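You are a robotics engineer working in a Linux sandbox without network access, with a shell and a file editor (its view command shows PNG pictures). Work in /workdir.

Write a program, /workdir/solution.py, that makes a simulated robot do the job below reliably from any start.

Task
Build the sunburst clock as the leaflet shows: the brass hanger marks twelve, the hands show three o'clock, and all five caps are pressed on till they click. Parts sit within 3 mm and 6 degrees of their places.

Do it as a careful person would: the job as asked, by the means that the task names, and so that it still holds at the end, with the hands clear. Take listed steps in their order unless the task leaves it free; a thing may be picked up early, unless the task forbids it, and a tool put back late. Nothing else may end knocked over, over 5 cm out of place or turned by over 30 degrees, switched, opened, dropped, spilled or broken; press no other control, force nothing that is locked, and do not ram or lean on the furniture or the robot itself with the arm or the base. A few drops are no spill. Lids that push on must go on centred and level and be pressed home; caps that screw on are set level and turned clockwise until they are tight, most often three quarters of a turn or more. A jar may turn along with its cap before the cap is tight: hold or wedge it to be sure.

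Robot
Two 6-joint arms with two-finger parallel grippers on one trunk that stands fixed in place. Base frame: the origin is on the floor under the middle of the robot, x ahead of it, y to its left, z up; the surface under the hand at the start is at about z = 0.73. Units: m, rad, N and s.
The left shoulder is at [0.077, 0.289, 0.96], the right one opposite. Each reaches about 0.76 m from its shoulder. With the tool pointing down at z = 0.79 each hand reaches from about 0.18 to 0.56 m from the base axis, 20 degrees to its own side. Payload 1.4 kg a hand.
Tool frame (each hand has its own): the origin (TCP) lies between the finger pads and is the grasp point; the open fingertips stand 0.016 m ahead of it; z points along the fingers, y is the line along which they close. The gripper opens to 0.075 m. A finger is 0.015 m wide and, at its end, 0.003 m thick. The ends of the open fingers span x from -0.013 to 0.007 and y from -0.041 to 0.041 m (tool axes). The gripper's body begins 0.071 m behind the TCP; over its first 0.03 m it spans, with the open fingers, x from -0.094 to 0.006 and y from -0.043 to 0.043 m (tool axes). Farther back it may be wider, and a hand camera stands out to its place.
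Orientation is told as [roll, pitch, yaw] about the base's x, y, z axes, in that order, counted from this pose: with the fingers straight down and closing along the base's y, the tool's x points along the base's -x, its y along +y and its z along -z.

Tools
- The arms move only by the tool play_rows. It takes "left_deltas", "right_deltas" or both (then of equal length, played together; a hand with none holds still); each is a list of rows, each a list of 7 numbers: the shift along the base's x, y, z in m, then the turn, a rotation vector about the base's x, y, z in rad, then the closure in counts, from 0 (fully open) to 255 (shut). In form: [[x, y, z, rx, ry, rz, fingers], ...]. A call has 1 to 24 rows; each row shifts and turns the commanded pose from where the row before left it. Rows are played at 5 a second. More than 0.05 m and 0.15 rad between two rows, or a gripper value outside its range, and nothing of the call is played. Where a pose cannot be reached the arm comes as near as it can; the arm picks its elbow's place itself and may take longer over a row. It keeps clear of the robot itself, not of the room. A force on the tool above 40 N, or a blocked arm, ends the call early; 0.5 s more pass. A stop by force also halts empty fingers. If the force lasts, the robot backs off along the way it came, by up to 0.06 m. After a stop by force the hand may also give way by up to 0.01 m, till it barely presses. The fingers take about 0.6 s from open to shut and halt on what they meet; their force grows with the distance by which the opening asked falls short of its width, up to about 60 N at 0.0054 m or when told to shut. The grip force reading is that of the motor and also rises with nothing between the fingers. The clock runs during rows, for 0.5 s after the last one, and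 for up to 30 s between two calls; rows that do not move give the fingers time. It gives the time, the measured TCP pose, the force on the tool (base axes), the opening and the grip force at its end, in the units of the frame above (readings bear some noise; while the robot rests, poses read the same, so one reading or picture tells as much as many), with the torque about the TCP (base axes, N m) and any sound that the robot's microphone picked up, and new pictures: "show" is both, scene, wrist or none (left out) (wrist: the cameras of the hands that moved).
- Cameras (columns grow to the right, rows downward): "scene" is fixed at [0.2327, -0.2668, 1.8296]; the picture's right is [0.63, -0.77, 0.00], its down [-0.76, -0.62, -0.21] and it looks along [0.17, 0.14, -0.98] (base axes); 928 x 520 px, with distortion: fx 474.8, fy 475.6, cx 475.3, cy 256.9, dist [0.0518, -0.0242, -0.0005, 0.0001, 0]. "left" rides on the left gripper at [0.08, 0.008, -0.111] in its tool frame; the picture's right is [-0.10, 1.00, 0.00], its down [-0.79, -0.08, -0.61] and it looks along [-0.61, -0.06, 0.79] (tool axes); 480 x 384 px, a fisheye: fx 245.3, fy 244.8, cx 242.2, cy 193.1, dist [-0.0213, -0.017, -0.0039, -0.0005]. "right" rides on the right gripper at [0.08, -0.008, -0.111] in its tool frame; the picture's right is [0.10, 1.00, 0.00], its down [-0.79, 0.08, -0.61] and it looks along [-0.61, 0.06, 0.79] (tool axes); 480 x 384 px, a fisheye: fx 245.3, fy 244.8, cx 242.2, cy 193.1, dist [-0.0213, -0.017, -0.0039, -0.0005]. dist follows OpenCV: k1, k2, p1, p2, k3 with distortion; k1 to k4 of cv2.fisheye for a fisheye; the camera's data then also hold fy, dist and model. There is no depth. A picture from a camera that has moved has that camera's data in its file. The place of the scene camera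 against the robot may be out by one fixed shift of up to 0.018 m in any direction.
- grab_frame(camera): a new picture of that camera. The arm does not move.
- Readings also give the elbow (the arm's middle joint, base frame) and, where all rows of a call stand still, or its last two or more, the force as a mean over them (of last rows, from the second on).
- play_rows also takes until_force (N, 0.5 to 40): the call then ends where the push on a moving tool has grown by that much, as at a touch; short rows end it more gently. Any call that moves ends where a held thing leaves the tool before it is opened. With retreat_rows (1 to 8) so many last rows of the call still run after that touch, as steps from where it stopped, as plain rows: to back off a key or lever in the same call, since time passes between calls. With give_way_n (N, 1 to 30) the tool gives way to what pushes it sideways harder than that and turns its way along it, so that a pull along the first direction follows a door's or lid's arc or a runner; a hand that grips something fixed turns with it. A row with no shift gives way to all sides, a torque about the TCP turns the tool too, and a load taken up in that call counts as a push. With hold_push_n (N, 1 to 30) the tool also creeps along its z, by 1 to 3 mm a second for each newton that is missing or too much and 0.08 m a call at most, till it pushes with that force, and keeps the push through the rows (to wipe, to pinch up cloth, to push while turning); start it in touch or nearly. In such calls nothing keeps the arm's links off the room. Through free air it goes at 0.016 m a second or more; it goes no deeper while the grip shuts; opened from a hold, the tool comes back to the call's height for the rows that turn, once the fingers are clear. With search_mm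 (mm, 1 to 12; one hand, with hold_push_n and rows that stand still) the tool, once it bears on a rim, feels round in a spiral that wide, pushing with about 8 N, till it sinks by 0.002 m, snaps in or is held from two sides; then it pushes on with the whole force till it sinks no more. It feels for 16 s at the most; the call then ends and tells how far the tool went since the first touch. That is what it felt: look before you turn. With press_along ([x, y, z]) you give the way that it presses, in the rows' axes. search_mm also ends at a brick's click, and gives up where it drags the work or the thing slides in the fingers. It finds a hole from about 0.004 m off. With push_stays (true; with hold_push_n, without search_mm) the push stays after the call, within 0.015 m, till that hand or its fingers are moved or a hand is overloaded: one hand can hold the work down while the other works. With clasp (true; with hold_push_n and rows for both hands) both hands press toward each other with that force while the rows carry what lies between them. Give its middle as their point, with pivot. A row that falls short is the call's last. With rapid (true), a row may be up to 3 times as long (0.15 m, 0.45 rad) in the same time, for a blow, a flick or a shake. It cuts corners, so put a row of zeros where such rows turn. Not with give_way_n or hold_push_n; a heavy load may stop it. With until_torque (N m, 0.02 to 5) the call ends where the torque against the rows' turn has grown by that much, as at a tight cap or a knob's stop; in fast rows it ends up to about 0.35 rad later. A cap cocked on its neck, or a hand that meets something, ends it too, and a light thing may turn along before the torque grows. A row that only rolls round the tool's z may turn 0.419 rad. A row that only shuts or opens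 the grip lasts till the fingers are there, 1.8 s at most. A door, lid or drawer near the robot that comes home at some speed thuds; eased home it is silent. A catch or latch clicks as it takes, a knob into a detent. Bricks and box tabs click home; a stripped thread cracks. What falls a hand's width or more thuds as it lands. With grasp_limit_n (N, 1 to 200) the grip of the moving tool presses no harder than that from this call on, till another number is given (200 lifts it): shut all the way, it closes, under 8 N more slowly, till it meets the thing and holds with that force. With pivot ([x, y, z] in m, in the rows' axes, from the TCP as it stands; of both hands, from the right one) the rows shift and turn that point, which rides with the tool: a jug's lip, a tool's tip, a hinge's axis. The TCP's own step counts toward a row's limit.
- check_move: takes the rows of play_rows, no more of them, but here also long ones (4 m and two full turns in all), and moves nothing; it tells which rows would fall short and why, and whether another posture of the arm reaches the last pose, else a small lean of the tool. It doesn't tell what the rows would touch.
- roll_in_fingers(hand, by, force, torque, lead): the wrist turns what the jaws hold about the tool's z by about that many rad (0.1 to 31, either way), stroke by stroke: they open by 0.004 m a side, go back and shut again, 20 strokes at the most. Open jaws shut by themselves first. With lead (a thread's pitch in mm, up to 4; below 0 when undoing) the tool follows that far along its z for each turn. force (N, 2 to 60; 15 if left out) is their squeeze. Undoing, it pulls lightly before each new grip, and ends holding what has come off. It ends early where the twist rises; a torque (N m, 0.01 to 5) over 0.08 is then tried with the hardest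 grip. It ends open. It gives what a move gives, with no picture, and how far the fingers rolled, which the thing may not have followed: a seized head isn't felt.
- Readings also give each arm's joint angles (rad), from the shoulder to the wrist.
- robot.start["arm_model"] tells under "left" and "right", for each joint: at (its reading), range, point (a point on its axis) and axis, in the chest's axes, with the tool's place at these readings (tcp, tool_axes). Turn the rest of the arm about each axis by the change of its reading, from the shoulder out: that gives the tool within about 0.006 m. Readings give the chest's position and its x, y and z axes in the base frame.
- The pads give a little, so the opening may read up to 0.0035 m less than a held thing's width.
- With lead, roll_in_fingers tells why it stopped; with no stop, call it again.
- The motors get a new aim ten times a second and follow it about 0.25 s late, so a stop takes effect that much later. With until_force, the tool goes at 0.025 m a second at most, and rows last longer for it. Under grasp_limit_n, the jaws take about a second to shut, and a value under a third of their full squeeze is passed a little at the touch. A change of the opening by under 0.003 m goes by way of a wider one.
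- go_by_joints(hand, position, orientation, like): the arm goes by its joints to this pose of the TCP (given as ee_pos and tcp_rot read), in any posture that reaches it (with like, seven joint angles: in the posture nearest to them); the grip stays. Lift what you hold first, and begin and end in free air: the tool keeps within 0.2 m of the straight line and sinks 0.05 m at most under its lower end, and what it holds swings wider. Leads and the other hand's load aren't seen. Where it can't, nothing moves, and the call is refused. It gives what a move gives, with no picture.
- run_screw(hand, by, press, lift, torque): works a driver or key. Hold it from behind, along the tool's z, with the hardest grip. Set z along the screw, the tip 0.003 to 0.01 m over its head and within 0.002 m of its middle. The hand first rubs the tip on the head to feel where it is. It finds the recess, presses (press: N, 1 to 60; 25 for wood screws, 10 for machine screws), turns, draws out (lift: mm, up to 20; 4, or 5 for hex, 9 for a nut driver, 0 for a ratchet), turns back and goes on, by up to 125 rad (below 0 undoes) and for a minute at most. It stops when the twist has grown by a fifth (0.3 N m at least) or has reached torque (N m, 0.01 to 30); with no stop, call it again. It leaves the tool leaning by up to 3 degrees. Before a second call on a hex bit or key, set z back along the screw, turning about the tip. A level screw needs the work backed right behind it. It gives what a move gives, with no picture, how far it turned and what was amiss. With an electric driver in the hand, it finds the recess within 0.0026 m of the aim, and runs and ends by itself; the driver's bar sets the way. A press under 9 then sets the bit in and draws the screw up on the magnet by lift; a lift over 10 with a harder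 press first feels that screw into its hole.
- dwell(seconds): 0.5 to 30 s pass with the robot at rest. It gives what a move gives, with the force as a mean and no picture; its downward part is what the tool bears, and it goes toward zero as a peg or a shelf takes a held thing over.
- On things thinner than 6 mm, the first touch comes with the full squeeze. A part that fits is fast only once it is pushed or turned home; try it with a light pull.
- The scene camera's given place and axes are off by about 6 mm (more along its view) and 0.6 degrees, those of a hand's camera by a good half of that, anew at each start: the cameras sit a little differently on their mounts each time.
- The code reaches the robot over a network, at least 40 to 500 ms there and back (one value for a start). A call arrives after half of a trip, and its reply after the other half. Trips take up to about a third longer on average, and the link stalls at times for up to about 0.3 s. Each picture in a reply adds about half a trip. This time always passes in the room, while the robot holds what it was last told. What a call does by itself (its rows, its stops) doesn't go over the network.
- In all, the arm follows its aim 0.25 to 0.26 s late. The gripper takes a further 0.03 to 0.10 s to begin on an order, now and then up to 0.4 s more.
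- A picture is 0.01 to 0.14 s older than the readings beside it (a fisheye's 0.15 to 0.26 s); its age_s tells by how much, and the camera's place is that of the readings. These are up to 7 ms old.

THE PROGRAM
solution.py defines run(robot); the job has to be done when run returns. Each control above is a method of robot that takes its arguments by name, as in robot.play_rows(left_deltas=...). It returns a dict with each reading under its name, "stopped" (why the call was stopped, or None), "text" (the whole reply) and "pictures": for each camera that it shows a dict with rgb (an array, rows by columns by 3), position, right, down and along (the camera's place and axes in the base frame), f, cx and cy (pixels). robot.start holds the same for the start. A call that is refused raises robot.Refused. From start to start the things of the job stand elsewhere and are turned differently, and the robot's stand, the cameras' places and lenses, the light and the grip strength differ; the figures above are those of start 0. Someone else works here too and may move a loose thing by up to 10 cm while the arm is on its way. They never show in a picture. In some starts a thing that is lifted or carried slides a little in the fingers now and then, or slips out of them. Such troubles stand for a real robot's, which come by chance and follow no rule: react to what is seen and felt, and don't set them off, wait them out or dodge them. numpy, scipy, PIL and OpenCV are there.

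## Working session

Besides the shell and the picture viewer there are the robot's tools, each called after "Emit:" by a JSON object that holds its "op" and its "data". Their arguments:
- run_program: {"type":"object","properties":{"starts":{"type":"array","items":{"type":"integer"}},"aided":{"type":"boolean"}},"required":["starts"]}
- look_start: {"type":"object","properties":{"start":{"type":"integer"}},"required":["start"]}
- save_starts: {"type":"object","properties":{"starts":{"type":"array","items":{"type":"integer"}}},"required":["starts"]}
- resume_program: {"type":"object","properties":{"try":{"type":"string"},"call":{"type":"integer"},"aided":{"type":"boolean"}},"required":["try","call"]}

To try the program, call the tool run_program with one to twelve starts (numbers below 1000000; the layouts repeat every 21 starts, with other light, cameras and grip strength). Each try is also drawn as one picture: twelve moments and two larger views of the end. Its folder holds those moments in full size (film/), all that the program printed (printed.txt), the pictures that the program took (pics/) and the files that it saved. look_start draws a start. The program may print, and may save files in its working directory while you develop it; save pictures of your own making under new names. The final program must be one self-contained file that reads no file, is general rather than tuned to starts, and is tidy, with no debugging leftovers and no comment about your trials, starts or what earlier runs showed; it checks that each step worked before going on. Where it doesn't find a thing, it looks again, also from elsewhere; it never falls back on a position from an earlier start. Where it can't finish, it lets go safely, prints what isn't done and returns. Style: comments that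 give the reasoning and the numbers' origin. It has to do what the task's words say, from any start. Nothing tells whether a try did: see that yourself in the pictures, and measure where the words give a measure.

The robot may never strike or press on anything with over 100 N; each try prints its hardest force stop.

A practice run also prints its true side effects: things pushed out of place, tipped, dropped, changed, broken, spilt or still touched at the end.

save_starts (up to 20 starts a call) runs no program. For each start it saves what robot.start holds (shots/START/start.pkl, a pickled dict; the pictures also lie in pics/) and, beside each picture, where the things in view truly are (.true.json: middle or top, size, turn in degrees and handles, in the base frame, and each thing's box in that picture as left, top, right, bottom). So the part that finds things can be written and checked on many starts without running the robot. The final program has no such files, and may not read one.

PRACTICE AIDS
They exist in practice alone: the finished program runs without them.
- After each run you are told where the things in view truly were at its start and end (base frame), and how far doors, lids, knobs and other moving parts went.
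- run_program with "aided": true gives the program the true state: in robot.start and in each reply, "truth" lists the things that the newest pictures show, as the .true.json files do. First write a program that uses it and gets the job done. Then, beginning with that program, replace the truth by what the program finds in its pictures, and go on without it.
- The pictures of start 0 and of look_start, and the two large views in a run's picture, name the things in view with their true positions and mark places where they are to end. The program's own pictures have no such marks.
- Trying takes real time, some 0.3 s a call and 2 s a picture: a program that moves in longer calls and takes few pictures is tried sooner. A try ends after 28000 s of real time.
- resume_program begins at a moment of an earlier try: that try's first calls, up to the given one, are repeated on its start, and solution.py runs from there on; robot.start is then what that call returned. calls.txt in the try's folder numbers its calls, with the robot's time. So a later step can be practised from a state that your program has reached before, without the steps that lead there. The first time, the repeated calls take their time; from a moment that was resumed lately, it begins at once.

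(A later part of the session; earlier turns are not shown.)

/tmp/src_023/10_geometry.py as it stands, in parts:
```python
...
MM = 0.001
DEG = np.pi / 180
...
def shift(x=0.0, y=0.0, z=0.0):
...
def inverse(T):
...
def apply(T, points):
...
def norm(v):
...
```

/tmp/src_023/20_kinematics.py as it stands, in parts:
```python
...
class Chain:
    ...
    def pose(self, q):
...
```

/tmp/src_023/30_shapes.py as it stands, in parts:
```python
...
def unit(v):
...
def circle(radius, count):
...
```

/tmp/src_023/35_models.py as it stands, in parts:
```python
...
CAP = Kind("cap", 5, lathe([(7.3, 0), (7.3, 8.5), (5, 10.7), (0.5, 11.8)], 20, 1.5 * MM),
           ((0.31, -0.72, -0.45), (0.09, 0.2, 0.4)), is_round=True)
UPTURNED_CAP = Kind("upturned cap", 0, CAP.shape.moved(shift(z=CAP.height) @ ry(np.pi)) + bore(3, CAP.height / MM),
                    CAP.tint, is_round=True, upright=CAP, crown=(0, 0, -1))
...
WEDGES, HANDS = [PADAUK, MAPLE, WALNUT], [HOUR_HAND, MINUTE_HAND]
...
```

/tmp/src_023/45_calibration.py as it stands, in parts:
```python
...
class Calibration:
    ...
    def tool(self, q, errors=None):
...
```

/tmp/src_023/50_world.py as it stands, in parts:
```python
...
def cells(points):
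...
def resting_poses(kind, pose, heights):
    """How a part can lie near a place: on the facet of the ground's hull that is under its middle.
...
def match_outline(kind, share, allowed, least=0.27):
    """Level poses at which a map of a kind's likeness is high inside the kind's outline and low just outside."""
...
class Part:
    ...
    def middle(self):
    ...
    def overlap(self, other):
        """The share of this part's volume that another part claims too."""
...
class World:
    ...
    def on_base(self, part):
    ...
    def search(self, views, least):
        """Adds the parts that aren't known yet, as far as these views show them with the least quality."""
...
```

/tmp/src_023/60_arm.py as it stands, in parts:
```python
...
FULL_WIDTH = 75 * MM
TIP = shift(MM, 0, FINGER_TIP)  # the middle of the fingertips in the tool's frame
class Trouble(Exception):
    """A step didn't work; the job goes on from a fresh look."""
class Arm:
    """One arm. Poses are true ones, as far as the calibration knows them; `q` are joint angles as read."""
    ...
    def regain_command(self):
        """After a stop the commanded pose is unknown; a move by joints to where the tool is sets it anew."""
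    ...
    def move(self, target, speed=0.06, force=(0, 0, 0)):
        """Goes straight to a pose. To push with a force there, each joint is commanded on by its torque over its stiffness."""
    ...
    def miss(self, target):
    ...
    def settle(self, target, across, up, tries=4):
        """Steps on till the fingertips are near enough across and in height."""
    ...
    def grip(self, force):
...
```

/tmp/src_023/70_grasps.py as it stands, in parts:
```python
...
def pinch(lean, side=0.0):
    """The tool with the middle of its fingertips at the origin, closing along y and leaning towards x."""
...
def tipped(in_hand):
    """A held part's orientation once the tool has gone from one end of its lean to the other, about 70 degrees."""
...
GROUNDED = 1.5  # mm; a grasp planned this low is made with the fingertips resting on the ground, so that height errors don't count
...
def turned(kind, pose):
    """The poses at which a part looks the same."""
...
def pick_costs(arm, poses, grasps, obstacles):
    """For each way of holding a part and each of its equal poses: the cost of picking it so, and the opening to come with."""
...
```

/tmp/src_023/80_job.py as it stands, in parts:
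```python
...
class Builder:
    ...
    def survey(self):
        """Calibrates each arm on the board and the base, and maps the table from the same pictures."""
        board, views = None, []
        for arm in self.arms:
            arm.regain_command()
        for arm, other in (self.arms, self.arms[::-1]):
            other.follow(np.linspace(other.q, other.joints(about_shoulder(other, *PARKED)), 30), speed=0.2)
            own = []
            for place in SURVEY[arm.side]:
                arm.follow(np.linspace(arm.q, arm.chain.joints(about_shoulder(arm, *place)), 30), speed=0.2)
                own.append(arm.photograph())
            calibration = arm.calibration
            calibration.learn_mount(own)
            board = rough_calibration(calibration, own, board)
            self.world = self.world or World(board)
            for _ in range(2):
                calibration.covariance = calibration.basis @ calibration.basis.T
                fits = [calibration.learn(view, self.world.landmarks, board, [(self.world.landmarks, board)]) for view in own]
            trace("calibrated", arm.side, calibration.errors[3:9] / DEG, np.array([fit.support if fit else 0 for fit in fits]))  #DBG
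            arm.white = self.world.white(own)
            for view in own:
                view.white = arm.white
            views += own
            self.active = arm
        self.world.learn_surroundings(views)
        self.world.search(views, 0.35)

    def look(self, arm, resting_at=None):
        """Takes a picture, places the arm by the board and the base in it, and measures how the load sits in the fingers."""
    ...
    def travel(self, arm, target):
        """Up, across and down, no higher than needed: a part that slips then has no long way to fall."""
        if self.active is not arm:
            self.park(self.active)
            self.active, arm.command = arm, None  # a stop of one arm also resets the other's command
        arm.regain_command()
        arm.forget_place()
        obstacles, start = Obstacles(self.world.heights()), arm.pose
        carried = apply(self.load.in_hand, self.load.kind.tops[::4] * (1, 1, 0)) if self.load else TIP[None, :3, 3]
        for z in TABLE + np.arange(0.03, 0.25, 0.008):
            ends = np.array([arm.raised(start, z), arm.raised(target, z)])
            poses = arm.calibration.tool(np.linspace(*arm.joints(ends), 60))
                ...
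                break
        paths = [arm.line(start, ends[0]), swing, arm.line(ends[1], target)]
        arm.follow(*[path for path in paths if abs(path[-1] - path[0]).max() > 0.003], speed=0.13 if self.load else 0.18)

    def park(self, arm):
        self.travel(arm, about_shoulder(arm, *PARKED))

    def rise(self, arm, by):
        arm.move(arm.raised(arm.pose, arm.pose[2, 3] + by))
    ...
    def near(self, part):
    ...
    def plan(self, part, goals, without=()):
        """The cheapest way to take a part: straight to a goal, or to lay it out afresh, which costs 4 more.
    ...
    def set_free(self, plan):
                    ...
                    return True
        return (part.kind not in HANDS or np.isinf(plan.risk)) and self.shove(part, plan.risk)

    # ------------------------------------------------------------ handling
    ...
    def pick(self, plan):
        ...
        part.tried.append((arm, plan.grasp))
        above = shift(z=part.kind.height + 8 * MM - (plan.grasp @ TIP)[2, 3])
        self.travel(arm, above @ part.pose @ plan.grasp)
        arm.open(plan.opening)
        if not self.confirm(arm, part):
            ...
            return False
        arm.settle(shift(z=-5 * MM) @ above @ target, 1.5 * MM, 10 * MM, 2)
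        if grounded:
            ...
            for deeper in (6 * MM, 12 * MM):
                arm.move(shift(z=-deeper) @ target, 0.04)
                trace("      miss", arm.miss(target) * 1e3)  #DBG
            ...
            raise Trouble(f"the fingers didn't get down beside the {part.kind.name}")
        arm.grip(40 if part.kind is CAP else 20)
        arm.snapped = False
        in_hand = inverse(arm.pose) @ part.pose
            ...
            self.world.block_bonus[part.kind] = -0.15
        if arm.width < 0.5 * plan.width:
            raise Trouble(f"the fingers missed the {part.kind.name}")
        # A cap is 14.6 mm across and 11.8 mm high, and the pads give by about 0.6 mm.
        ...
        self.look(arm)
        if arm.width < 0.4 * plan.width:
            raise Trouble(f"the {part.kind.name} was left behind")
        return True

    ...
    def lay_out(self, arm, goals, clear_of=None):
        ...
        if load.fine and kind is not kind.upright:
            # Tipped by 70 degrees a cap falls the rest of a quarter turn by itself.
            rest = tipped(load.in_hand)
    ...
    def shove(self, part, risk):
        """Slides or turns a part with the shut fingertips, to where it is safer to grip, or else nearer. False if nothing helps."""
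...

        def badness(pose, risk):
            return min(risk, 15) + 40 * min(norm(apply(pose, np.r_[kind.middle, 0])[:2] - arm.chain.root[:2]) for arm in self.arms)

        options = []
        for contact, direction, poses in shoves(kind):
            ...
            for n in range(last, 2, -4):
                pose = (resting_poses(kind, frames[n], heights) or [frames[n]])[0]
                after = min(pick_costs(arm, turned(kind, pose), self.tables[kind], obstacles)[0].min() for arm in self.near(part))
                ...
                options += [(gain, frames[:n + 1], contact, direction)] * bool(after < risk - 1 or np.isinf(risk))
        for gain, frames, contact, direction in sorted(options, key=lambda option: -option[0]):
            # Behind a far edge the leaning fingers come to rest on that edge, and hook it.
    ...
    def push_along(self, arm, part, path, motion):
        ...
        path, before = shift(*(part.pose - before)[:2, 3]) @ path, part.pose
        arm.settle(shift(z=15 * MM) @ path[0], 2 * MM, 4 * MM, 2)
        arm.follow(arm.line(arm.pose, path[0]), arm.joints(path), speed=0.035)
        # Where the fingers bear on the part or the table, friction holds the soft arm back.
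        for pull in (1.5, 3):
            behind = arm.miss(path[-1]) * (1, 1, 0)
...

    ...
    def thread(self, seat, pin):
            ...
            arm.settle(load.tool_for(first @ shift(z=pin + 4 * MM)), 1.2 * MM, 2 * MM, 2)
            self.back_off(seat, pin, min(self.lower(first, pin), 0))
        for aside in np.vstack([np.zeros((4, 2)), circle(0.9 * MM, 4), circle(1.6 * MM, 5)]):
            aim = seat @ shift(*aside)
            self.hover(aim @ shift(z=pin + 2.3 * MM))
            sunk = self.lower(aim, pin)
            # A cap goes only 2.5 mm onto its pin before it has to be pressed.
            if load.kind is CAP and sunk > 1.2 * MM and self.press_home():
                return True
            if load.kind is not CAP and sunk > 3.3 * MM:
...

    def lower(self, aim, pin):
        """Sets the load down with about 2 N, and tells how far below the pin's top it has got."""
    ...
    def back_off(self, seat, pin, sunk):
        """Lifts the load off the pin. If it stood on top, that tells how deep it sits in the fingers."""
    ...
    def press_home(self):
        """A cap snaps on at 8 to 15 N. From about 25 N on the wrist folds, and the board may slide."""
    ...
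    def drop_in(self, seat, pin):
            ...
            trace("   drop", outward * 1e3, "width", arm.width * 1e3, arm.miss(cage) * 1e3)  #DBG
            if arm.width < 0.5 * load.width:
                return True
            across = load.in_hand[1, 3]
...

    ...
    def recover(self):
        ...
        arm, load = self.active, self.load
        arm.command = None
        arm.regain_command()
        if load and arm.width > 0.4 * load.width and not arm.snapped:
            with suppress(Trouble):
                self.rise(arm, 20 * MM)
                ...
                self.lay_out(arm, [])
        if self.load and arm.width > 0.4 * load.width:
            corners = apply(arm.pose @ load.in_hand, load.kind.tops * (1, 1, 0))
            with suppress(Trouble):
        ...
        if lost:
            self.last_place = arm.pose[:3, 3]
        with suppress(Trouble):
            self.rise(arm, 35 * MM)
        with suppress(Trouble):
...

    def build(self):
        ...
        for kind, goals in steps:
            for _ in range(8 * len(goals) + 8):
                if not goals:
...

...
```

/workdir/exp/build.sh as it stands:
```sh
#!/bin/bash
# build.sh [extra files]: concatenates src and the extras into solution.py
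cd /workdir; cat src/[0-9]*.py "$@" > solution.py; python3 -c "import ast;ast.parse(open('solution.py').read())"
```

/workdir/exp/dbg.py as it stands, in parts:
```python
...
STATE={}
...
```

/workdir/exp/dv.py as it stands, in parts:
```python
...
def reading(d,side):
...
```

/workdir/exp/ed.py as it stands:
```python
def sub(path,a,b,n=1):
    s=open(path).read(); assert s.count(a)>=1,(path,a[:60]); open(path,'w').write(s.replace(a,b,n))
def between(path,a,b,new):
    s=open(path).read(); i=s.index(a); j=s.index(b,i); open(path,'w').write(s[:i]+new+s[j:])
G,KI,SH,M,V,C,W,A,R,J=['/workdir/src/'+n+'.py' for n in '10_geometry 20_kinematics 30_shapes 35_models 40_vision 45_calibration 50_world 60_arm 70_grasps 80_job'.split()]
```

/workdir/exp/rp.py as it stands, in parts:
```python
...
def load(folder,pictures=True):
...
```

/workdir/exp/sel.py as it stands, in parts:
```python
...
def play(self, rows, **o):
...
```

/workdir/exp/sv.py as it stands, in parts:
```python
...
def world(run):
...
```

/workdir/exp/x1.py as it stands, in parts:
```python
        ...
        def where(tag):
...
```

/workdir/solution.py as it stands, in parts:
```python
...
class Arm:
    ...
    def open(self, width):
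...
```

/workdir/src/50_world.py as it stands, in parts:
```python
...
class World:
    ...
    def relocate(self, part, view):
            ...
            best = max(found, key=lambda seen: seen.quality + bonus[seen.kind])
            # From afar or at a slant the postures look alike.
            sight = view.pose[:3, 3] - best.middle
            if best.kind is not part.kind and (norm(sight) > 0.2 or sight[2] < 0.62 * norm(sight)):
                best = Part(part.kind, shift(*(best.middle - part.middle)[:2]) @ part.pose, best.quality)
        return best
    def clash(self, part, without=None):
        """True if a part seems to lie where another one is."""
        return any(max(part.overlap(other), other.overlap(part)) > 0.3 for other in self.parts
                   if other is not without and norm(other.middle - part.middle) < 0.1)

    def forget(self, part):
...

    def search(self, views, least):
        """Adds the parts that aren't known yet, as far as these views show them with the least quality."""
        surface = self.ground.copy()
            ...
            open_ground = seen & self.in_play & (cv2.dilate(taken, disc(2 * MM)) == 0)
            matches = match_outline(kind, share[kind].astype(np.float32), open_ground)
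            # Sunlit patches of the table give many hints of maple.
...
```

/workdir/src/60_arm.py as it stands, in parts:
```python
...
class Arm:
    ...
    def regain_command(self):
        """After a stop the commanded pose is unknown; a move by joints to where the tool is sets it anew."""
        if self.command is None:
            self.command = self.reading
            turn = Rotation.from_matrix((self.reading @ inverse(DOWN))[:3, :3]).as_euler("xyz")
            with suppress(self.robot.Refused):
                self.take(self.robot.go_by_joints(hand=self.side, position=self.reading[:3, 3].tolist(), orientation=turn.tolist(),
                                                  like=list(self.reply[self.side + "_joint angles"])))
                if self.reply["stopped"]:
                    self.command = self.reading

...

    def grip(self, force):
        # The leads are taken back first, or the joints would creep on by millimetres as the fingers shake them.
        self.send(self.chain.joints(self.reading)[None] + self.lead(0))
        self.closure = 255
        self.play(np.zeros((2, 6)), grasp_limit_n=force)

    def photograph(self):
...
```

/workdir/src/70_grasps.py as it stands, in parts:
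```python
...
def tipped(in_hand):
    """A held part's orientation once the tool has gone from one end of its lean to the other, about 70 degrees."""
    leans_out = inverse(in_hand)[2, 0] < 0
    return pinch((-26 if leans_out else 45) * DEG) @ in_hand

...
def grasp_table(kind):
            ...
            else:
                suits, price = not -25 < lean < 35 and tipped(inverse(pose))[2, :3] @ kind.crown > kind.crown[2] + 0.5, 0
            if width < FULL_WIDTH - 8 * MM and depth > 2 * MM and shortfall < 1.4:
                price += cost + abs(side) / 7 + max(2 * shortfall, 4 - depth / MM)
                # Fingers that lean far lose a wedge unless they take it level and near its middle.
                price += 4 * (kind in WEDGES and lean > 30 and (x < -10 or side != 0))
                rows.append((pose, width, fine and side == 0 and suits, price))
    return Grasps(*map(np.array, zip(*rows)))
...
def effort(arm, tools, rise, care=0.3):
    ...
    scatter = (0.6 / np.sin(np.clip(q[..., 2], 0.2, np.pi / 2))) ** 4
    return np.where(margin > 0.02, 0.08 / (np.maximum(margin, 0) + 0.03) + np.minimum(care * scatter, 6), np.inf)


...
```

```bash
cd /workdir; cat > /tmp/e1.py <<'E'
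from ed import *
# ---- arm
sub(A,'''        if self.command is None:
            self.command = self.reading
''','''        if self.command is None:
            # With the elbow nearly straight such a move may end centimetres off, so the tool is lifted and drawn in first.
            if self.q[2] < 0.6:
                inward = unit(self.chain.root[:2] - self.reading[:2, 3])
                with suppress(Trouble):
                    self.play(np.c_[np.outer((0, 0, 1, 1, 1), inward), np.ones(5) / 2, np.zeros((5, 3))] * 0.012)
            self.command = self.reading
''')
sub(A,'''    def grip(self, force):
''','''    def grip(self, force, least_width=0.0):
''')
sub(A,'''        self.closure = 255
        self.play(np.zeros((2, 6)), grasp_limit_n=force)
''','''        self.closure = round(255 * (1 - least_width / FULL_WIDTH))
        self.play(np.zeros((2, 6)), grasp_limit_n=force)

    def holds(self, width):
        """True if the fingers have halted on something that may be a part of this width."""
        return self.width > max(0.45 * width, FULL_WIDTH * (1 - self.closure / 255) + MM)
''')
# ---- grasps
sub(R,'about 70 degrees."""','by up to 79 degrees."""')
sub(R,'pinch((-26 if leans_out else 45) * DEG)','pinch((-34 if leans_out else 45) * DEG)')
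sub(R,'''                suits, price = not -25 < lean < 35 and tipped(inverse(pose))[2, :3] @ kind.crown > kind.crown[2] + 0.5, 0
''','''                # Tipped by 70 degrees or less, a cap comes to rest on its shoulder or falls back.
                suits = not -25 < lean < 35 and tipped(inverse(pose))[2, :3] @ kind.crown > kind.crown[2] + 0.5
                price = 2 * (suits and lean < 45)
''')
sub(R,'''                # Fingers that lean far lose a wedge unless they take it level and near its middle.
                price += 4 * (kind in WEDGES and lean > 30 and (x < -10 or side != 0))
''','''                # Fingers that lean far lose a wedge unless they take it level and near its middle;
                # from its point's side they also have to be low and straight.
                price += 4 * (kind in WEDGES and lean > 30 and (x < -10 or side != 0 or flip == 0 and (z > GROUNDED or abs(turn) > 10)))
''')
sub(R,'''    return np.where(margin > 0.02, 0.08 / (np.maximum(margin, 0) + 0.03) + np.minimum(care * scatter, 6), np.inf)
''','''    folded = 8 * np.maximum(q[..., 2] - 2.2, 0)  # the forearm nears the trunk
    return np.where(margin > 0.02, 0.08 / (np.maximum(margin, 0) + 0.03) + np.minimum(care * scatter, 6) + folded, np.inf)
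''')
# ---- world
sub(W,'''            # From afar or at a slant the postures look alike.
            sight = view.pose[:3, 3] - best.middle
            if best.kind is not part.kind and (norm(sight) > 0.2 or sight[2] < 0.62 * norm(sight)):
''','''            # From afar or at a slant the postures look alike, so only a plain difference counts.
            sight = view.pose[:3, 3] - best.middle
            is_plain = best.quality > found[0].quality + 0.25 or best.kind is UPTURNED_CAP and hole > 8
            if best.kind is not part.kind and not is_plain and (norm(sight) > 0.2 or sight[2] < 0.62 * norm(sight)):
''')
sub(W,'''        """True if a part seems to lie where another one is."""
        return any(max(part.overlap(other), other.overlap(part)) > 0.3 for other in self.parts
                   if other is not without and norm(other.middle - part.middle) < 0.1)
''','''        """True if a part seems to lie where another one is, or right over a fitted one of its kind."""
        return any(max(part.overlap(other), other.overlap(part)) > 0.3
                   or other.fitted and other.kind is part.kind.upright and norm((other.middle - part.middle)[:2]) < 14 * MM
                   for other in self.parts if other is not without and norm(other.middle - part.middle) < 0.1)
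''')
sub(W,'''    def search(self, views, least):
''','''    def search(self, views, least, everywhere=False):
''')
sub(W,'''            matches = match_outline(''','''            # The base is full of shapes and colours like the parts', so it is searched only for what was lost near it.
            lost = [part for part in self.former if part.kind.upright is kind and part not in self.parts]
            if not everywhere and all(self.base_distance[cells(part.middle)] > 0.19 for part in lost):
                open_ground &= self.base_distance > 0.135
            matches = match_outline(''')
# ---- job
sub(J,'''        self.world.search(views, 0.35)

    def find_again''','''        self.world.search(views, 0.35, everywhere=most is None)

    def find_again''')
sub(J,'''speed=0.13 if self.load else 0.18)
''','''speed=0.13 if self.load else 0.18)
        # The soft arm comes to rest within about a centimetre.
        if norm(arm.miss(arm.calibration.tool(paths[-1][-1]))) > 25 * MM:
            arm.command = None
            raise Trouble(f"the {arm.side} arm didn't arrive")
''')
sub(J,'''        return (part.kind not in HANDS or np.isinf(plan.risk)) and self.shove(part, plan.risk)
''','''        is_delicate = part.kind in HANDS or self.world.on_base(part)
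        return (not is_delicate or np.isinf(plan.risk)) and self.shove(part, plan.risk)
''')
sub(J,'''        above = shift(z=part.kind.height + 8 * MM - (plan.grasp @ TIP)[2, 3])
        self.travel(arm, above @ part.pose @ plan.grasp)
''','''        above = part.kind.height + 8 * MM - (plan.grasp @ TIP)[2, 3]
        self.travel(arm, part.pose @ shift(z=above) @ plan.grasp)
''')
sub(J,'''arm.settle(shift(z=-5 * MM) @ above @ target, 1.5''','''arm.settle(part.pose @ shift(z=above - 5 * MM) @ plan.grasp, 1.5''')
sub(J,'''arm.move(shift(z=-deeper) @ target, 0.04)''','''arm.move(part.pose @ shift(z=-deeper) @ plan.grasp, 0.04)''')
sub(J,'''        arm.grip(40 if part.kind is CAP else 20)
''','''        # A wedge that slides between fingers told to shut is shot away. Stopped early, they move it by 2 cm at the most.
        arm.grip(40 if part.kind is CAP else 20, 0.77 * plan.width * (part.kind in WEDGES))
''')
sub(J,'''        if arm.width < 0.5 * plan.width:
''','''        if not arm.holds(plan.width):
''')
sub(J,'''        if arm.width < 0.4 * plan.width:
''','''        if not arm.holds(plan.width):
''')
sub(J,'''            if arm.width < 0.5 * load.width:
''','''            if not arm.holds(load.width):
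''')
sub(J,'''            # Tipped by 70 degrees a cap falls''','''            # Tipped by over 70 degrees a cap falls''')
between(J,'''        def badness(pose, risk):''','''        options = []''','''        shoulder = min((arm.chain.root[:2] for arm in self.arms), key=lambda root: norm(part.middle[:2] - root))
        short = shift(*4 * MM * unit(part.middle[:2] - shoulder))  # a shove may end so much further out than planned
''')
between(J,'''                pose = (resting_poses(kind, frames[n], heights)''','''        for gain, frames, contact''','''                pose = (resting_poses(kind, short @ frames[n], heights) or [frames[n]])[0]
                after = min(pick_costs(arm, turned(kind, pose), self.tables[kind], obstacles)[0].min() for arm in self.near(part))
                nearer = norm(part.middle[:2] - shoulder) - norm(apply(frames[n], np.r_[kind.middle, 0])[:2] - shoulder)
                # After a shove that failed, chance has a say, so that another one is tried.
                gain = min(risk, 15) - min(after, 15) + 40 * nearer - 0.15 * n - 2 * len(part.tried) * self.chance.random()
                options += [(gain, frames[:n + 1], contact, direction)] * bool(after < risk - 1 or np.isinf(risk) and nearer > 2 * MM)
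''')
sub(J,'''        arm.settle(shift(z=15 * MM) @ path[0], 2 * MM, 4 * MM, 2)
''','''        arm.settle(shift(z=15 * MM) @ path[0], 2 * MM, 4 * MM, 2)
        if norm(arm.miss(path[0])[:2]) > 6 * MM or arm.miss(path[0])[2] < -30 * MM:
            raise Trouble(f"the fingers didn't get behind the {part.kind.name}")
''')
sub(J,'''            self.back_off(seat, pin, min(self.lower(first, pin), 0))
        for aside in np.vstack([np.zeros((4, 2)), circle(0.9 * MM, 4), circle(1.6 * MM, 5)]):
''','''            # The depth is known to 2 mm; a cap that sinks further has slid onto the pin.
            if (self.lower(first, pin) > 2.2 * MM or arm.snapped) and self.press_home():
                return True
            self.back_off(seat, pin, 0.0)
        for n, aside in enumerate(np.vstack([np.zeros((4, 2)), circle(0.9 * MM, 4), circle(1.6 * MM, 5)])):
''')
sub(J,'''            # A cap goes only 2.5 mm onto its pin before it has to be pressed.
            if load.kind is CAP and sunk > 1.2 * MM and self.press_home():
''','''            # A cap goes only 2.5 mm onto its pin before it has to be pressed; lest that go unnoticed, every fourth try is pressed.
            if load.kind is CAP and (sunk > 1.2 * MM or arm.snapped or n % 4 == 2) and self.press_home():
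''')
sub(J,'''        arm.command = None
        arm.regain_command()
        if load and arm.width > 0.4 * load.width and not arm.snapped:
''','''        arm.regain_command()
        if load and arm.holds(load.width) and not arm.snapped:
''')
sub(J,'''        if self.load and arm.width > 0.4 * load.width:
''','''        if self.load and arm.holds(load.width):
''')
sub(J,'''            self.last_place = arm.pose[:3, 3]
''','''            self.last_place = arm.pose[:3, 3]
            self.world.former.append(Part(lost.kind, arm.pose @ lost.in_hand))
''')
sub(J,'range(8 * len(goals) + 8)','range(10 * len(goals) + 20)')
E
PYTHONPATH=exp python3 /tmp/e1.py; diff <(cat /tmp/src_023/*.py) <(cat src/*.py) | wc -l
grep -h -B2 "behind" runs/02[123]_start*/log.txt | grep -A1 " miss" | grep -B1 behind | grep miss | sed 's/.*miss//' | tr '\n' ' ' | cut -c1-2500; echo; grep -n "min(self.lower\|def back_off" -A6 src/80_job.py | head -20; cat exp/sel.py
```

```text
174
 [-1.   0.3 -2.2]  [ 0.3  0.2 -0.4]  [ -5.2   0.9 -22.8]  [-0.2 -0.2  1.2]  [-0.8 -0.3 -5.2]  [ 0.1 -0.8 -0.2]  [ 1.1  1.2 -0.9]  [ 1.8  0.4 -3.7]  [0.7 1.1 0.9]  [1.7 0.7 2.6]  [2.  0.9 2.6]  [ 0.7 -0.7 -0.6]  [-0.5 -0.  -3.2]  [-0.1 -0.2  0.1]  [-0.7 -0.8  0.8]  [-0.3 -0.7 -2. ]  [0.2 0.1 2.1]  [1.  1.2 2.2]  [-0.9  0.5 -1.7]  [-4.5  4.6 -6.5]  [-2.7  2.5 -1.9]  [-1.   1.  -3.6]  [-3.3  0.4 -5.5]  [ 1.2  0.7 -3.6]  [ 1.   0.6 -1.5]  [ 0.5  0.1 -0.1]  [ 6.7 -2.8  1.5]  [-0.7  0.3 -2. ]  [0.9 0.3 0.5]  [-0.1 -0.1 -2.8]  [-0.4  0.8 -1.3]  [-0.3  0.3 -1.2]  [-0.4 -0.7 -1.7]  [-0.3  0.4 -1.1]  [ 0.1 -0.6 -1.5]  [ 0.6 -0.6  1.4]  [ 0.9 -1.2  2.3]  [ 2.  -0.1  3.2]  [ 0.5 -0.6 -0.2]  [ 0.5  1.3 -2.5]  [ 0.3  0.  -3.3]  [ 1.6 -0.4 -3.9]  [-0.4 -0.4 -2. ]  [-0.6  1.4 -3.1]  [0.4 0.5 0.8]  [ 0.2 -0.9  0.8]  [ 1.8 -0.2  0.6]  [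 1.8 -0.1  6. ]  [ 4.9  1.7 10.4]  [5.8 1.9 9.8]  [11.8  1.1 21.3]  [ 0.8 -0.4  3.5]  [ 1.9 -0.6  5. ]  [ 0.8 -0.1  1.3]  [-1.8  0.9 -1.9]  [-0.9  1.3 -1. ]  [-2.7  1.3 -4.9]  [ 0.2 -0.2  1.9]  [-0.8 -0.3 -1.8]  [-4.1  1.6 -8.8]  [ 1.8 -0.7  5.5]  [1.3 0.  2.3]  [ 0.6 -0.   1.1]  [ 0.7 -0.5  2.2]  [-1.2  0.6 -3.7]  [ -6.4  -2.6 -17.9]  [-0.2  1.4 -1.7]  [0.7 0.2 0.1]  [-0.3 -0.7 -1.9]  [1.8 0.1 1.4]  [-0.1 -0.9  1.5]  [ 0.4 -0.7  1.2]  [-0.3 -1.3 -1.5]  [-0.4  1.2 -1.3]  [ 1.1 -1.6 -3.9]  [-0.4 -1.2 -1.3]  [ 0.3 -0.4  0.4]  [-0.2 -0.  -1.4]  [-0.6 -0.7 -0.5]  [ 0.9 -0.6  2.4]  [ 1.8 -0.5 -3.1]  [ 1.7 -1.1  3.3]  [ 0.6 -0.3 -0.7]  [ 0.9 -0.3  0.7]  [-0.5 -1.  -2.7]  [ 0.3 -0.6  1.1] 

583:    def back_off(self, seat, pin, sunk):
584-        """Lifts the load off the pin. If it stood on top, that tells how deep it sits in the fingers."""
585-        if sunk < 1.2 * MM:
586-            self.look(self.fitter, resting_at=seat[2, 3] + pin)
587-        self.fitter.step(shift(z=max(sunk, 0) + 3.5 * MM) @ self.fitter.pose, in_free_air=False)
588-
589-    def press_home(self):


# ---- development only: a part of the job, chosen by the start's number
import json
SEL = json.load(open('/workdir/exp/sel.json')).get(os.getcwd().split('start')[-1], {})
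_steps = leaflet_steps
def leaflet_steps(clock):
    s = _steps(clock)
    if not SEL: return s
    return [(k, [g[i] for i in pick]) for (k, g), pick in zip(s, SEL['steps']) if pick]
_loose = Builder.loose
def loose(self, kind):
    parts = _loose(self, kind)
    if getattr(self, 'only', None): return [p for p in parts if p is self.only or p not in self.others]
    if SEL.get('hard') and len(parts) > 1:
        busy = [p for p in parts if getattr(p, 'chosen', False)]
        if not busy:
            p = max(parts, key=lambda p: (p.kind is not p.kind.upright) + min(norm(p.middle[:2] - a.chain.root[:2]) for a in self.arms)); p.chosen = True
            busy = [p]
        return busy
    return parts
Builder.loose = loose
_play = Arm.play
def play(self, rows, **o):
    if STATE['robot'].clock > SEL.get('until', 900 if SEL else 2400): raise SystemExit('time')
    return _play(self, rows, **o)
Arm.play = play
_survey = Builder.survey
def survey(self):
    _survey(self)
    if not SEL.get('far'): return
    # bring the riskiest parts in, without fitting them
    steps = _steps(self.world.clock)
    for part in sorted(self.world.parts, key=lambda p: -self.plan(p, []).risk)[:SEL['far']]:
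        kind = part.kind.upright; goals = [g for k, g in steps if k is kind][0]
        self.only, self.others = part, list(self.world.parts)
        for n in range(7):
            try:
                if not self.loose(kind): self.find(kind, 3)
                if not self.loose(kind): trace('FAR lost'); break
                plan = min((self.plan(p, goals) for p in self.loose(kind)), key=lambda p: p.cost)
                if plan.direct and plan.cost < 3.5: trace('FAR ok', n); break
                self.advance(kind, goals)
            except Trouble as e:
                trace('TROUBLE', e); self.recover()
        else: trace('FAR failed')
    self.only = None
Builder.survey = survey
```

```bash
cd /workdir; exp/build.sh exp/dbg.py exp/rec.py; cat exp/mock.py | head -120
```

```text
from dv import *
import solution as S
WW=pickle.load(open('worlds.pkl','rb')); K={k.name:k for k in KINDS+CAP.postures}
class Rb:
    Refused=KeyError
    def __init__(s,start): s.start=start; s.calls=0; s.clock=0; s.cmd={a:reading(start,a) for a in('left','right')}; s.w={'left':.075,'right':.075}; s.B=None
    def reply(s):
        r=dict(s.start,stopped=None,text='',heard='snap' if s.B and s.B.pressing else None); s.calls+=1
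        for a,T in s.cmd.items():
            r[a+'_ee_pos']=T[:3,3]; r[a+'_tcp_rot']=Rotation.from_matrix((T@inverse(DOWN))[:3,:3]).as_euler('xyz'); r[a+'_width']=s.w[a]
        return r
    def go_by_joints(s,**k): return s.reply()
    def play_rows(s,**k):
        for a in s.cmd:
            for row in k.get(a+'_deltas',[]):
                s.cmd[a]=nudge(s.cmd[a],np.array(row[:6])); s.clock+=.2; s.w[a]=.075*(1-row[6]/255) if row[6]<255 else s.hold
                arm=[x for x in s.B.arms if x.side==a][0]
                if arm.chain.margin(arm.chain.joints(s.cmd[a]))<-.15: print('  !! command out of range',arm.chain.joints(s.cmd[a]))
        s.clock+=.9; return s.reply()
Arm.STICTION=Arm.BACKLASH=np.zeros(6); Arm.STIFFNESS=Arm.STIFFNESS*1e6
class M(Builder):
    def survey(s):
        board,clock,fixed,inp,parts,cals=WW[s.n]; W=s.world=World(board); W.clock,W.fixed,W.in_play=clock,fixed.copy(),inp; W.parts=[Part(K[n],T.copy()) for n,T in parts if T[0,3]<.75 or n!='cap']
        caps=[p for p in W.parts if p.kind is CAP]; caps[0].kind=UPTURNED_CAP
        while W.missing(CAP): W.parts.append(Part(CAP,shift(.3,.2,TABLE)))
        for a in s.arms: a.calibration=cals[a.side]; a.regain_command()
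        s.active=s.arms[1]
    pressing=False
    def press_home(s):
        s.pressing=True; r=Builder.press_home(s); s.pressing=False; return r
    def drop_in(s,*a): s.robot.hold=0; return Builder.drop_in(s,*a)
    def touches_dial(s): Builder.touches_dial(s); return s.chance.random()<.7
    def look(s,arm,resting_at=None): s.robot.clock+=2
    def confirm(s,arm,part): s.robot.clock+=2; return True
    def pick(s,plan): s.robot.hold=plan.width; return Builder.pick(s,plan)
    def push_along(s,*a): s.robot.hold=0; r=Builder.push_along(s,*a); p=a[1]; p.pose=resting_poses(p.kind,p.pose,s.world.heights([p]))[0]; return r
World.relocate=lambda s,part,view: part
def tr(*a):
    if a[0] in ('SHOVE','TROUBLE') or (a[0] in('PICK','LAY','FIT') and LOUD): print(*[round(float(x),2) if isinstance(x,(float,np.floating)) else x for x in a])
    if a[0] in('PICK','LAY','FIT','SHOVE'): SEQ.append(a[0][0]+('' if a[0]!='PICK' else a[3][0]+'%.0f'%a[5]))
S.trace=tr; LOUD='-v' in sys.argv; np.set_printoptions(precision=0)
for n in [int(a) for a in sys.argv[1:] if a!='-v']:
    SEQ=[]; t=time.process_time(); r=Rb(rp.load(f'/workdir/runs/007_start{n}')[0][2]); B=M(r); B.n=n; B.robot=r; r.B=B; B.build(); print(n,'calls',r.calls,'clock %d cpu %d'%(r.clock,time.process_time()-t),''.join(SEQ).replace('P',' '))
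```

```bash
cd /workdir/exp; sed -i 's/s.w\[a\]=.075\*(1-row\[6\]\/255) if row\[6\]<255 else s.hold/s.shut=k.get("grasp_limit_n") and row[6] or (row[6] if row[6]==getattr(s,"shut",0) else 0); s.w[a]=s.hold if s.shut else .075*(1-row[6]\/255)/' mock.py; export OMP_NUM_THREADS=1; (timeout 250 python3 mock.py 2 4 5 9 12 > /tmp/m1.txt 2>&1 &  timeout 250 python3 mock.py 0 7 16 18 19 > /tmp/m2.txt 2>&1; wait); cut -c1-260 /tmp/m1.txt /tmp/m2.txt; timeout 100 python3 mock.py 2 -v | grep -A1 -E "PICK (upturned|lying)" | cut -c1-200
```

```text
SHOVE maple wedge [ 663. -454.  736.] right risk 8.33 gain 4.82 [  8.  -6. -34.] 11.0 lean 30.0 0.9
2 calls 516 clock 1332 cpu 12  r1F r1F r1F l7L r2F r1F r3F l5L r1FS r6L r1F r1F r4L r1F l5L r1F r5L r1F r1F r4F r4L r4L r1F r5L r4L r1F r2F r1F r3F r5L r1F
SHOVE padauk wedge [ 680. -483.  736.] right risk 6.81 gain 5.35 [-20.  23.   0.] 11.0 lean 45.0 1.81
SHOVE walnut wedge [666. -23. 736.] right risk inf gain 7.98 [14.  7. 53.] 11.0 lean 50.0 1.94
SHOVE rosette [ 649. -143.  734.] right risk inf gain 12.15 [  0. -90.   0.] 11.0 lean 30.0 0.88
4 calls 588 clock 1521 cpu 17  r2F r1F l6L r2FS r5L r1F r1F r2F r3F r5L r1F r1F r1F r4F r5L r1FS l8L r2F l5L l4L r1F r4L r1F l5L r2F l5L r2FS r5L r1F r2F r4F l5L r2F
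SHOVE maple wedge [ 687. -550.  737.] right risk inf gain 6.63 [-34.  -6.  34.] 11.0 lean 55.0 3.45
SHOVE maple wedge [ 661. -554.  740.] right risk inf gain 12.16 [ 7.  7. 34.] 11.0 lean 50.0 1.92
5 calls 582 clock 1521 cpu 15  r2F r1F r2F r5L r1F r1F r4F l6L r2FSS r5L r2F r1F r2F r11L r1F l5L r2F l5L r2F r1F l5L l4L l4L r1F r4L r1F r5L r1F r1F r2F r6L r1F r7L r1F
Traceback (most recent call last):
  File "/workdir/exp/mock.py", line 43, in <module>
    SEQ=[]; t=time.process_time(); r=Rb(rp.load(f'/workdir/runs/007_start{n}')[0][2]); B=M(r); B.n=n; B.robot=r; r.B=B; B.build(); print(n,'calls',r.calls,'clock %d cpu %d'%(r.clock,time.process_time()-t),''.join(SEQ).replace('P',' '))
                                        ~~~~~~~^^^^^^^^^^^^^^^^^^^^^^^^^^^^^^^
  File "/workdir/exp/rp.py", line 3, in load
    L=[]; f=open(folder+'/log.pkl','rb')
            ~~~~^^^^^^^^^^^^^^^^^^^^^^^^
FileNotFoundError: [Errno 2] No such file or directory: '/workdir/runs/007_start9/log.pkl'
Traceback (most recent call last):
  File "/workdir/exp/mock.py", line 43, in <module>
    SEQ=[]; t=time.process_time(); r=Rb(rp.load(f'/workdir/runs/007_start{n}')[0][2]); B=M(r); B.n=n; B.robot=r; r.B=B; B.build(); print(n,'calls',r.calls,'clock %d cpu %d'%(r.clock,time.process_time()-t),''.join(SEQ).replace('P',' '))
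                                        ~~~~~~~^^^^^^^^^^^^^^^^^^^^^^^^^^^^^^^
  File "/workdir/exp/rp.py", line 3, in load
    L=[]; f=open(folder+'/log.pkl','rb')
            ~~~~^^^^^^^^^^^^^^^^^^^^^^^^
FileNotFoundError: [Errno 2] No such file or directory: '/workdir/runs/007_start0/log.pkl'
PICK upturned cap [499.  48. 745.] right cost 4.09 risk 0.09  fine lean 45.0 turn -45.0 z 1.5 w 13.0 27.0
LAY lying cap [ 440. -440.  739.] cost 1.75 onward 0.41 spare 105.05
PICK lying cap [ 440. -440.  746.] right cost 4.22 risk 0.22  fine lean 45.0 turn 0.0 z 1.5 w 13.0 27.0
LAY cap [ 440. -440.  739.] cost 1.0 onward 0.6 spare 105.88
--
PICK upturned cap [626. 104. 744.] right cost 4.61 risk 0.61  fine lean 45.0 turn -30.0 z 1.5 w 13.0 27.0
LAY lying cap [ 440. -440.  739.] cost 1.92 onward 0.41 spare 105.05
PICK lying cap [ 440. -440.  746.] right cost 4.22 risk 0.22  fine lean 45.0 turn 0.0 z 1.5 w 13.0 27.0
LAY cap [ 440. -440.  739.] cost 1.29 onward 0.89 spare 105.88
```

```bash
cd /workdir; for r in runs/023_start*; do echo $r $(tail -1 $r/log.txt | cut -d' ' -f1) $(grep -c DONE $r/log.txt) $(stat -c %y $r/log.txt | cut -c12-19) $(stat -c %y $r/solution.py | cut -c12-19) $(tail -1 $r/printed.txt); done; ls -d runs/007*; python3 - <<'E'
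import json,glob,numpy as np
out=[]
for d in sorted(glob.glob('/workdir/shots/*')):
    th={}
    for f in glob.glob(d+'/**/*.true.json',recursive=True):
        j=json.load(open(f)); L=j if isinstance(j,list) else j.get('things',j)
        for t in L: th[t['name']]=t
    if d.endswith('/0'): print(list(th), list(th.values())[0])
E
```

```text
runs/023_start0 446|878 3 06:20:52 05:55:23 cpu 139
runs/023_start10 956|1688 20 06:52:48 05:55:26 cpu 46
runs/023_start12 483|1053 3 06:24:31 05:55:23 cpu 93
runs/023_start13 857|1640 20 06:50:40 05:53:27 cpu 39
runs/023_start15 879|1635 20 06:50:28 05:53:26 cpu 52
runs/023_start16 1348|2396 15 07:24:10 05:54:27 cpu 174
runs/023_start18 831|1338 20 06:40:26 05:55:28 cpu 37
runs/023_start19 710|1515 7 06:39:40 05:54:19 cpu 244
runs/023_start20 925|1604 20 06:49:33 05:54:21 cpu 47
runs/023_start5 1152|2400 17 07:08:55 05:53:29 cpu 64
runs/023_start6 1023|1814 20 06:52:57 05:53:27 cpu 67
runs/023_start9 974|1719 19 06:54:02 05:54:24 cpu 84
runs/007_start10
runs/007_start12
runs/007_start16
runs/007_start18
runs/007_start19
runs/007_start2
runs/007_start4
runs/007_start5
runs/007_start7
['padauk clock wedge', 'maple clock wedge', 'walnut clock wedge', 'clock rosette', 'short hour hand', 'long minute hand', 'brass clock cap'] {'name': 'padauk clock wedge', 'centre': [0.377, -0.452, 0.746], 'size': [0.083, 0.051, 0.014], 'yaw': 180.0, 'tilt': 0, 'foot_top_z': [0.739, 0.753], 'box': [1, 144, 25, 180]}
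```

```bash
cd /workdir; cat > exp/cap.py <<'E'


# ---- development only: ends a try that takes too long
_play = Arm.play
def play(self, rows, **o):
    if STATE['robot'].clock > 2700: raise SystemExit('time')
    return _play(self, rows, **o)
Arm.play = play
E
cat exp/sv.py | head -40; cd exp; export OMP_NUM_THREADS=1; timeout 250 python3 mock.py 7 10 12 16 18 19 2>&1 | cut -c1-230
```

```text
# survey regression against the truth; sv.py [runs]
from dv import *
import solution as S, glob, multiprocessing as mp
cv2.setNumThreads(1)
def name(t):
    n=t['name']
    return [k for k in KINDS if k.name.split()[0] in n.replace('clock cap','cap')][0]
def world(run):
    board,views,truth=pickle.load(open(f'/tmp/sv/{run}.pkl','rb')); W=World(board); W.learn_surroundings(views); return W,views,truth
def one(run):
    t0=time.process_time(); W,views,truth=world(run); W.search(views,0.35); out=[]; used=set(); low=[]
    centre=lambda p: apply(p.pose,np.r_[(p.kind.corners[:,:2].max(0)+p.kind.corners[:,:2].min(0))/2,p.kind.height/2])
    pairs=[(np.array(t['centre']),centre(p)) for t in truth if 'wedge' in t['name'] for p in W.parts if p.kind is name(t) and norm(centre(p)-t['centre'])<.03]
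    a,b=np.array(pairs).transpose(1,0,2); x=least_squares(lambda x:(apply(shift(x[0],x[1])@rz(x[2]),a)-b)[:,:2].ravel(),np.zeros(3),loss='cauchy',f_scale=.002).x; A=shift(x[0],x[1])@rz(x[2])
    for t in truth:
        try: k=name(t)
        except IndexError: continue
        c=apply(A,np.array(t['centre'])); cand=[(norm(centre(p)-c),i) for i,p in enumerate(W.parts) if p.kind.upright is k]
        d,i=min(cand,default=(1,0))
        if d>0.03: out.append('MISS %s(%d,%d)'%(k.name[:6],c[0]*1e3,c[1]*1e3)); continue
        used.add(i); p=W.parts[i]; dz=(p.middle[2]-c[2])*1e3
        if d>0.006 or abs(dz)>3.2 or (not k.is_round and abs(wrap(heading(p.pose)-t['yaw']*DEG))>8*DEG): out.append('off %s(%d,%d) d%d dz%d q%.2f'%(p.kind.name[:6],c[0]*1e3,c[1]*1e3,d*1e3,dz,p.quality))
        elif p.quality<.5: low.append('%s%.2f'%(k.name[:3],p.quality))
    for i,p in enumerate(W.parts):
        if i not in used and p.kind.upright is not CAP: out.append('PHANTOM %s(%d,%d)q%.2f'%(p.kind.name[:6],*p.middle[:2]*1e3,p.quality))
    caps=' '.join('%s(%d,%d)%.2f'%(p.kind.name[0].replace('c',''),*p.middle[:2]*1e3,p.quality) for p in sorted(W.parts,key=lambda p:p.middle[1]) if p.kind.upright is CAP)
    return '%-12s %s | %s | %s'%(run[1:].replace('start',''),'; '.join(out),' '.join(low),caps)
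if __name__=='__main__':
    runs=sys.argv[1:] or sorted((os.path.basename(f)[:-4] for f in glob.glob('/tmp/sv/*.pkl')),key=lambda r:int(r.split('start')[1])%21)
    with mp.Pool(2) as P:
        for l in P.imap(one,runs): print(l,flush=True)
7 calls 568 clock 1445 cpu 11  r2F r1F l5L r2F r9L r1F r1F r1F r1F r5L r2F r1F r4F r1F r1F r4F l5L r3F r1F r2F r5L r1F l5L l4L l4L r2F r6L r1F r2F r6L r1F r4L r1F
SHOVE padauk wedge [683.  26. 737.] right risk inf gain 11.16 [-30.  46.   0.] 11.0 lean 55.0 2.42
SHOVE padauk wedge [654.  72. 740.] right risk 7.09 gain 5.06 [-4. 20.  0.] 11.0 lean 50.0 1.93
10 calls 562 clock 1444 cpu 15  r1F r1F r1FSS l7L r1F r1F r2F r4L r1F r5L r1F r1F r1F r2F l5L r2F r4L r4L r4L r1F r4L r1F l5L r1F r8L r4L r1F r2F r3F r7L r1F r10L r4L r1F
SHOVE padauk wedge [ 664. -570.  736.] right risk 9.29 gain 3.15 [ 3. 55.  0.] 11.0 lean 35.0 1.15
SHOVE maple wedge [677.  50. 737.] right risk 9.12 gain 5.73 [-26.   3. -25.] 11.0 lean 50.0 2.16
SHOVE walnut wedge [ 653. -433.  739.] right risk 8.13 gain 8.33 [-76.  72.   0.] 11.0 lean 25.0 0.68
12 calls 527 clock 1367 cpu 16  r1F r1F l5L r1FS r9L r1F r1F r5L r1F l6L r1FS r7L r1F r1F r1F r1FS r2F r1F r4L r4L r1F r5L r1F r5L r1F r5L r1F r1F r3F l5L r1F
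SHOVE maple wedge [ 681. -591.  737.] right risk 11.9 gain 9.52 [-24.   7.   0.] 11.0 lean 50.0 4.82
SHOVE maple wedge [ 658. -584.  740.] right risk inf gain 12.6 [ 4.  3. 15.] 11.0 lean 45.0 1.84
16 calls 589 clock 1538 cpu 14  r1F r1F r1F l5L r2F l5L r2F r5L r1F l7L r2FSS r6L r1F r1F r1F r2F r4F l6L r2F r4L r4L r1F r4L r4L r1F r5L r1F l5L r2F r1F r2F r4F l5L r1F
18 calls 501 clock 1261 cpu 10  r1F r1F r2F l6L r2F r1F r1F r1F r5L r1F r1F r4F r1F r1F r4F r5L r1F r1F r1F r3F r4L r4L r1F r2F r1F r2F r5L r1F
SHOVE walnut wedge [ 643. -238.  740.] right risk inf gain 13.77 [-12.   6. -49.] 11.0 lean 25.0 0.65
SHOVE rosette [ 739. -446.  733.] right risk inf gain 14.26 [-97. -40.   0.] 6.0 lean 50.0 8.69
19 calls 596 clock 1524 cpu 16  r1F r1F r3F r5L r1F r1F r1F l5L r2F r6L r1F r2F r4F l5L r2F l5L r2F r4FS r5L r1F r1F r5L r4L r1F r5L r1F l5L r2FS r5L r1F r2F r4F r5L r1F
```

```bash
cd /workdir; cat > /tmp/e2.py <<'E'
from ed import *
between(J,'''                pose = (resting_poses(kind, short @''','''                nearer =''','''                ends = [(resting_poses(kind, frame, heights) or [frame])[0] for frame in (frames[n], short @ frames[n])]
                after = np.mean([min(pick_costs(arm, turned(kind, pose), self.tables[kind], obstacles)[0].min(initial=15)
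                                     for arm in self.near(part)) for pose in ends])
''')
sub(J,'min(risk, 15) - min(after, 15) + 40','min(risk, 15) - after + 40')
sub(J,'''                options += [(gain, frames[:n + 1], contact, direction)] * bool(after < risk - 1 or np.isinf(risk) and nearer > 2 * MM)
''','''                if after < min(risk, 15) - 1 or np.isinf(risk) and nearer > 2 * MM:
                    options.append((gain, frames[:n + 1], contact, direction))
''')
E
PYTHONPATH=exp python3 /tmp/e2.py; exp/build.sh exp/dbg.py exp/cap.py exp/rec.py; cd exp; export OMP_NUM_THREADS=1; (timeout 250 python3 mock.py 4 5 10 12 16 19 2>&1 | cut -c1-200 > /tmp/m1.txt) & 
python3 - <<'E'
import json,glob,numpy as np
out=[]
for d in sorted(glob.glob('/workdir/shots/*')):
    th={}
    for f in glob.glob(d+'/**/*.true.json',recursive=True):
        j=json.load(open(f)); L=j if isinstance(j,list) else j.get('things',j)
        for t in L: th[t['name']+str(t['centre'])]=t
    n=int(d.split('/')[-1])
    if n%21 in (10,12,17,18): continue
    r=sorted((round(float(np.hypot(t['centre'][0]-.463,t['centre'][1]+.19)),3),t['name'][:6]) for t in th.values())
    out.append(r[0])
print(sorted(out)[:8])
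E
ls /tmp/sv | head -30 | tr '\n' ' '; timeout 300 python3 sv.py $(ls /tmp/sv | sed 's/.pkl//' | sort | tail -6) | cut -c1-250; wait; cat /tmp/m1.txt
```

```text
[(0.161, 'brass '), (0.161, 'brass '), (0.173, 'walnut'), (0.173, 'walnut'), (0.173, 'walnut'), (0.173, 'walnut'), (0.174, 'padauk'), (0.174, 'padauk')]
017_start24.pkl 017_start45.pkl 017_start66.pkl 019_start1.pkl 019_start10.pkl 019_start12.pkl 019_start16.pkl 019_start19.pkl 019_start2.pkl 019_start24.pkl 019_start3.pkl 019_start4.pkl 019_start5.pkl 019_start7.pkl 019_start9.pkl 020_start10.pkl 020_start12.pkl 020_start16.pkl 020_start19.pkl 020_start2.pkl 020_start3.pkl 020_start4.pkl 020_start5.pkl 020_start6.pkl 020_start7.pkl 020_start8.pkl 020_start9.pkl 021_start111.pkl 021_start27.pkl 021_start48.pkl 22_14         |  | (553,48)0.86 (643,82)0.62 (301,156)0.62 (413,235)0.76 (437,310)0.74
22_15         |  | (308,-183)0.67 l(675,-137)0.77 (416,47)0.83 (430,172)0.85 (356,237)0.75
22_17         | min0.48 | (649,-130)0.77 (639,-51)0.75 (651,13)0.69 (537,189)0.72 (370,191)0.68
22_20         |  | (652,-265)0.69 (645,-36)0.69 (670,54)0.66 (612,150)0.72 (539,241)0.76
22_5         off walnut(507,222) d1 dz-3 q0.87 |  | (672,-111)0.76 u(642,38)0.71 (297,39)0.74 (541,58)0.75 (567,209)0.79
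22_9         off cap(662,-72) d16 dz0 q0.62 |  | (646,-73)0.62 (512,48)0.80 (655,80)0.52 (407,285)0.78
Traceback (most recent call last):
  File "/workdir/exp/mock.py", line 43, in <module>
    SEQ=[]; t=time.process_time(); r=Rb(rp.load(f'/workdir/runs/007_start{n}')[0][2]); B=M(r); B.n=n; B.robot=r; r.B=B; B.build(); print(n,'calls',r.calls,'clock %d cpu %d'%(r.clock,time.process_time(
                                                                                                                        ~~~~~~~^^
  File "/workdir/solution.py", line 2075, in build
    self.advance(kind, goals)
    ~~~~~~~~~~~~^^^^^^^^^^^^^
  File "/workdir/solution.py", line 1664, in advance
    if self.pick(plan) and not (plan.direct and self.fit(goals)):
       ~~~~~~~~~^^^^^^
  File "/workdir/exp/mock.py", line 35, in pick
    def pick(s,plan): s.robot.hold=plan.width; return Builder.pick(s,plan)
                                                      ~~~~~~~~~~~~^^^^^^^^
  File "/workdir/solution.py", line 1709, in pick
    self.travel(arm, part.pose @ shift(z=above) @ plan.grasp)
    ~~~~~~~~~~~^^^^^^^^^^^^^^^^^^^^^^^^^^^^^^^^^^^^^^^^^^^^^^
  File "/workdir/solution.py", line 1572, in travel
    self.park(self.active)
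    ~~~~~~~~~^^^^^^^^^^^^^
  File "/workdir/solution.py", line 1597, in park
    self.travel(arm, about_shoulder(arm, *PARKED))
    ~~~~~~~~~~~^^^^^^^^^^^^^^^^^^^^^^^^^^^^^^^^^^^
  File "/workdir/solution.py", line 1590, in travel
    arm.follow(*[path for path in paths if abs(path[-1] - path[0]).max() > 0.003], speed=0.13 if self.load else 0.18)
    ~~~~~~~~~~^^^^^^^^^^^^^^^^^^^^^^^^^^^^^^^^^^^^^^^^^^^^^^^^^^^^^^^^^^^^^^^^^^^^^^^^^^^^^^^^^^^^^^^^^^^^^^^^^^^^^^^
  File "/workdir/solution.py", line 1119, in follow
    self.send(np.vstack([commands, commands[-1]]))
    ~~~~~~~~~^^^^^^^^^^^^^^^^^^^^^^^^^^^^^^^^^^^^^
  File "/workdir/solution.py", line 1114, in send
    self.play(difference(poses[1:], poses[:-1]))
    ~~~~~~~~~^^^^^^^^^^^^^^^^^^^^^^^^^^^^^^^^^^^
  File "/workdir/solution.py", line 2114, in play
    if STATE['robot'].clock > 2700: raise SystemExit('time')
       ~~~~~^^^^^^^^^
KeyError: 'robot'
```

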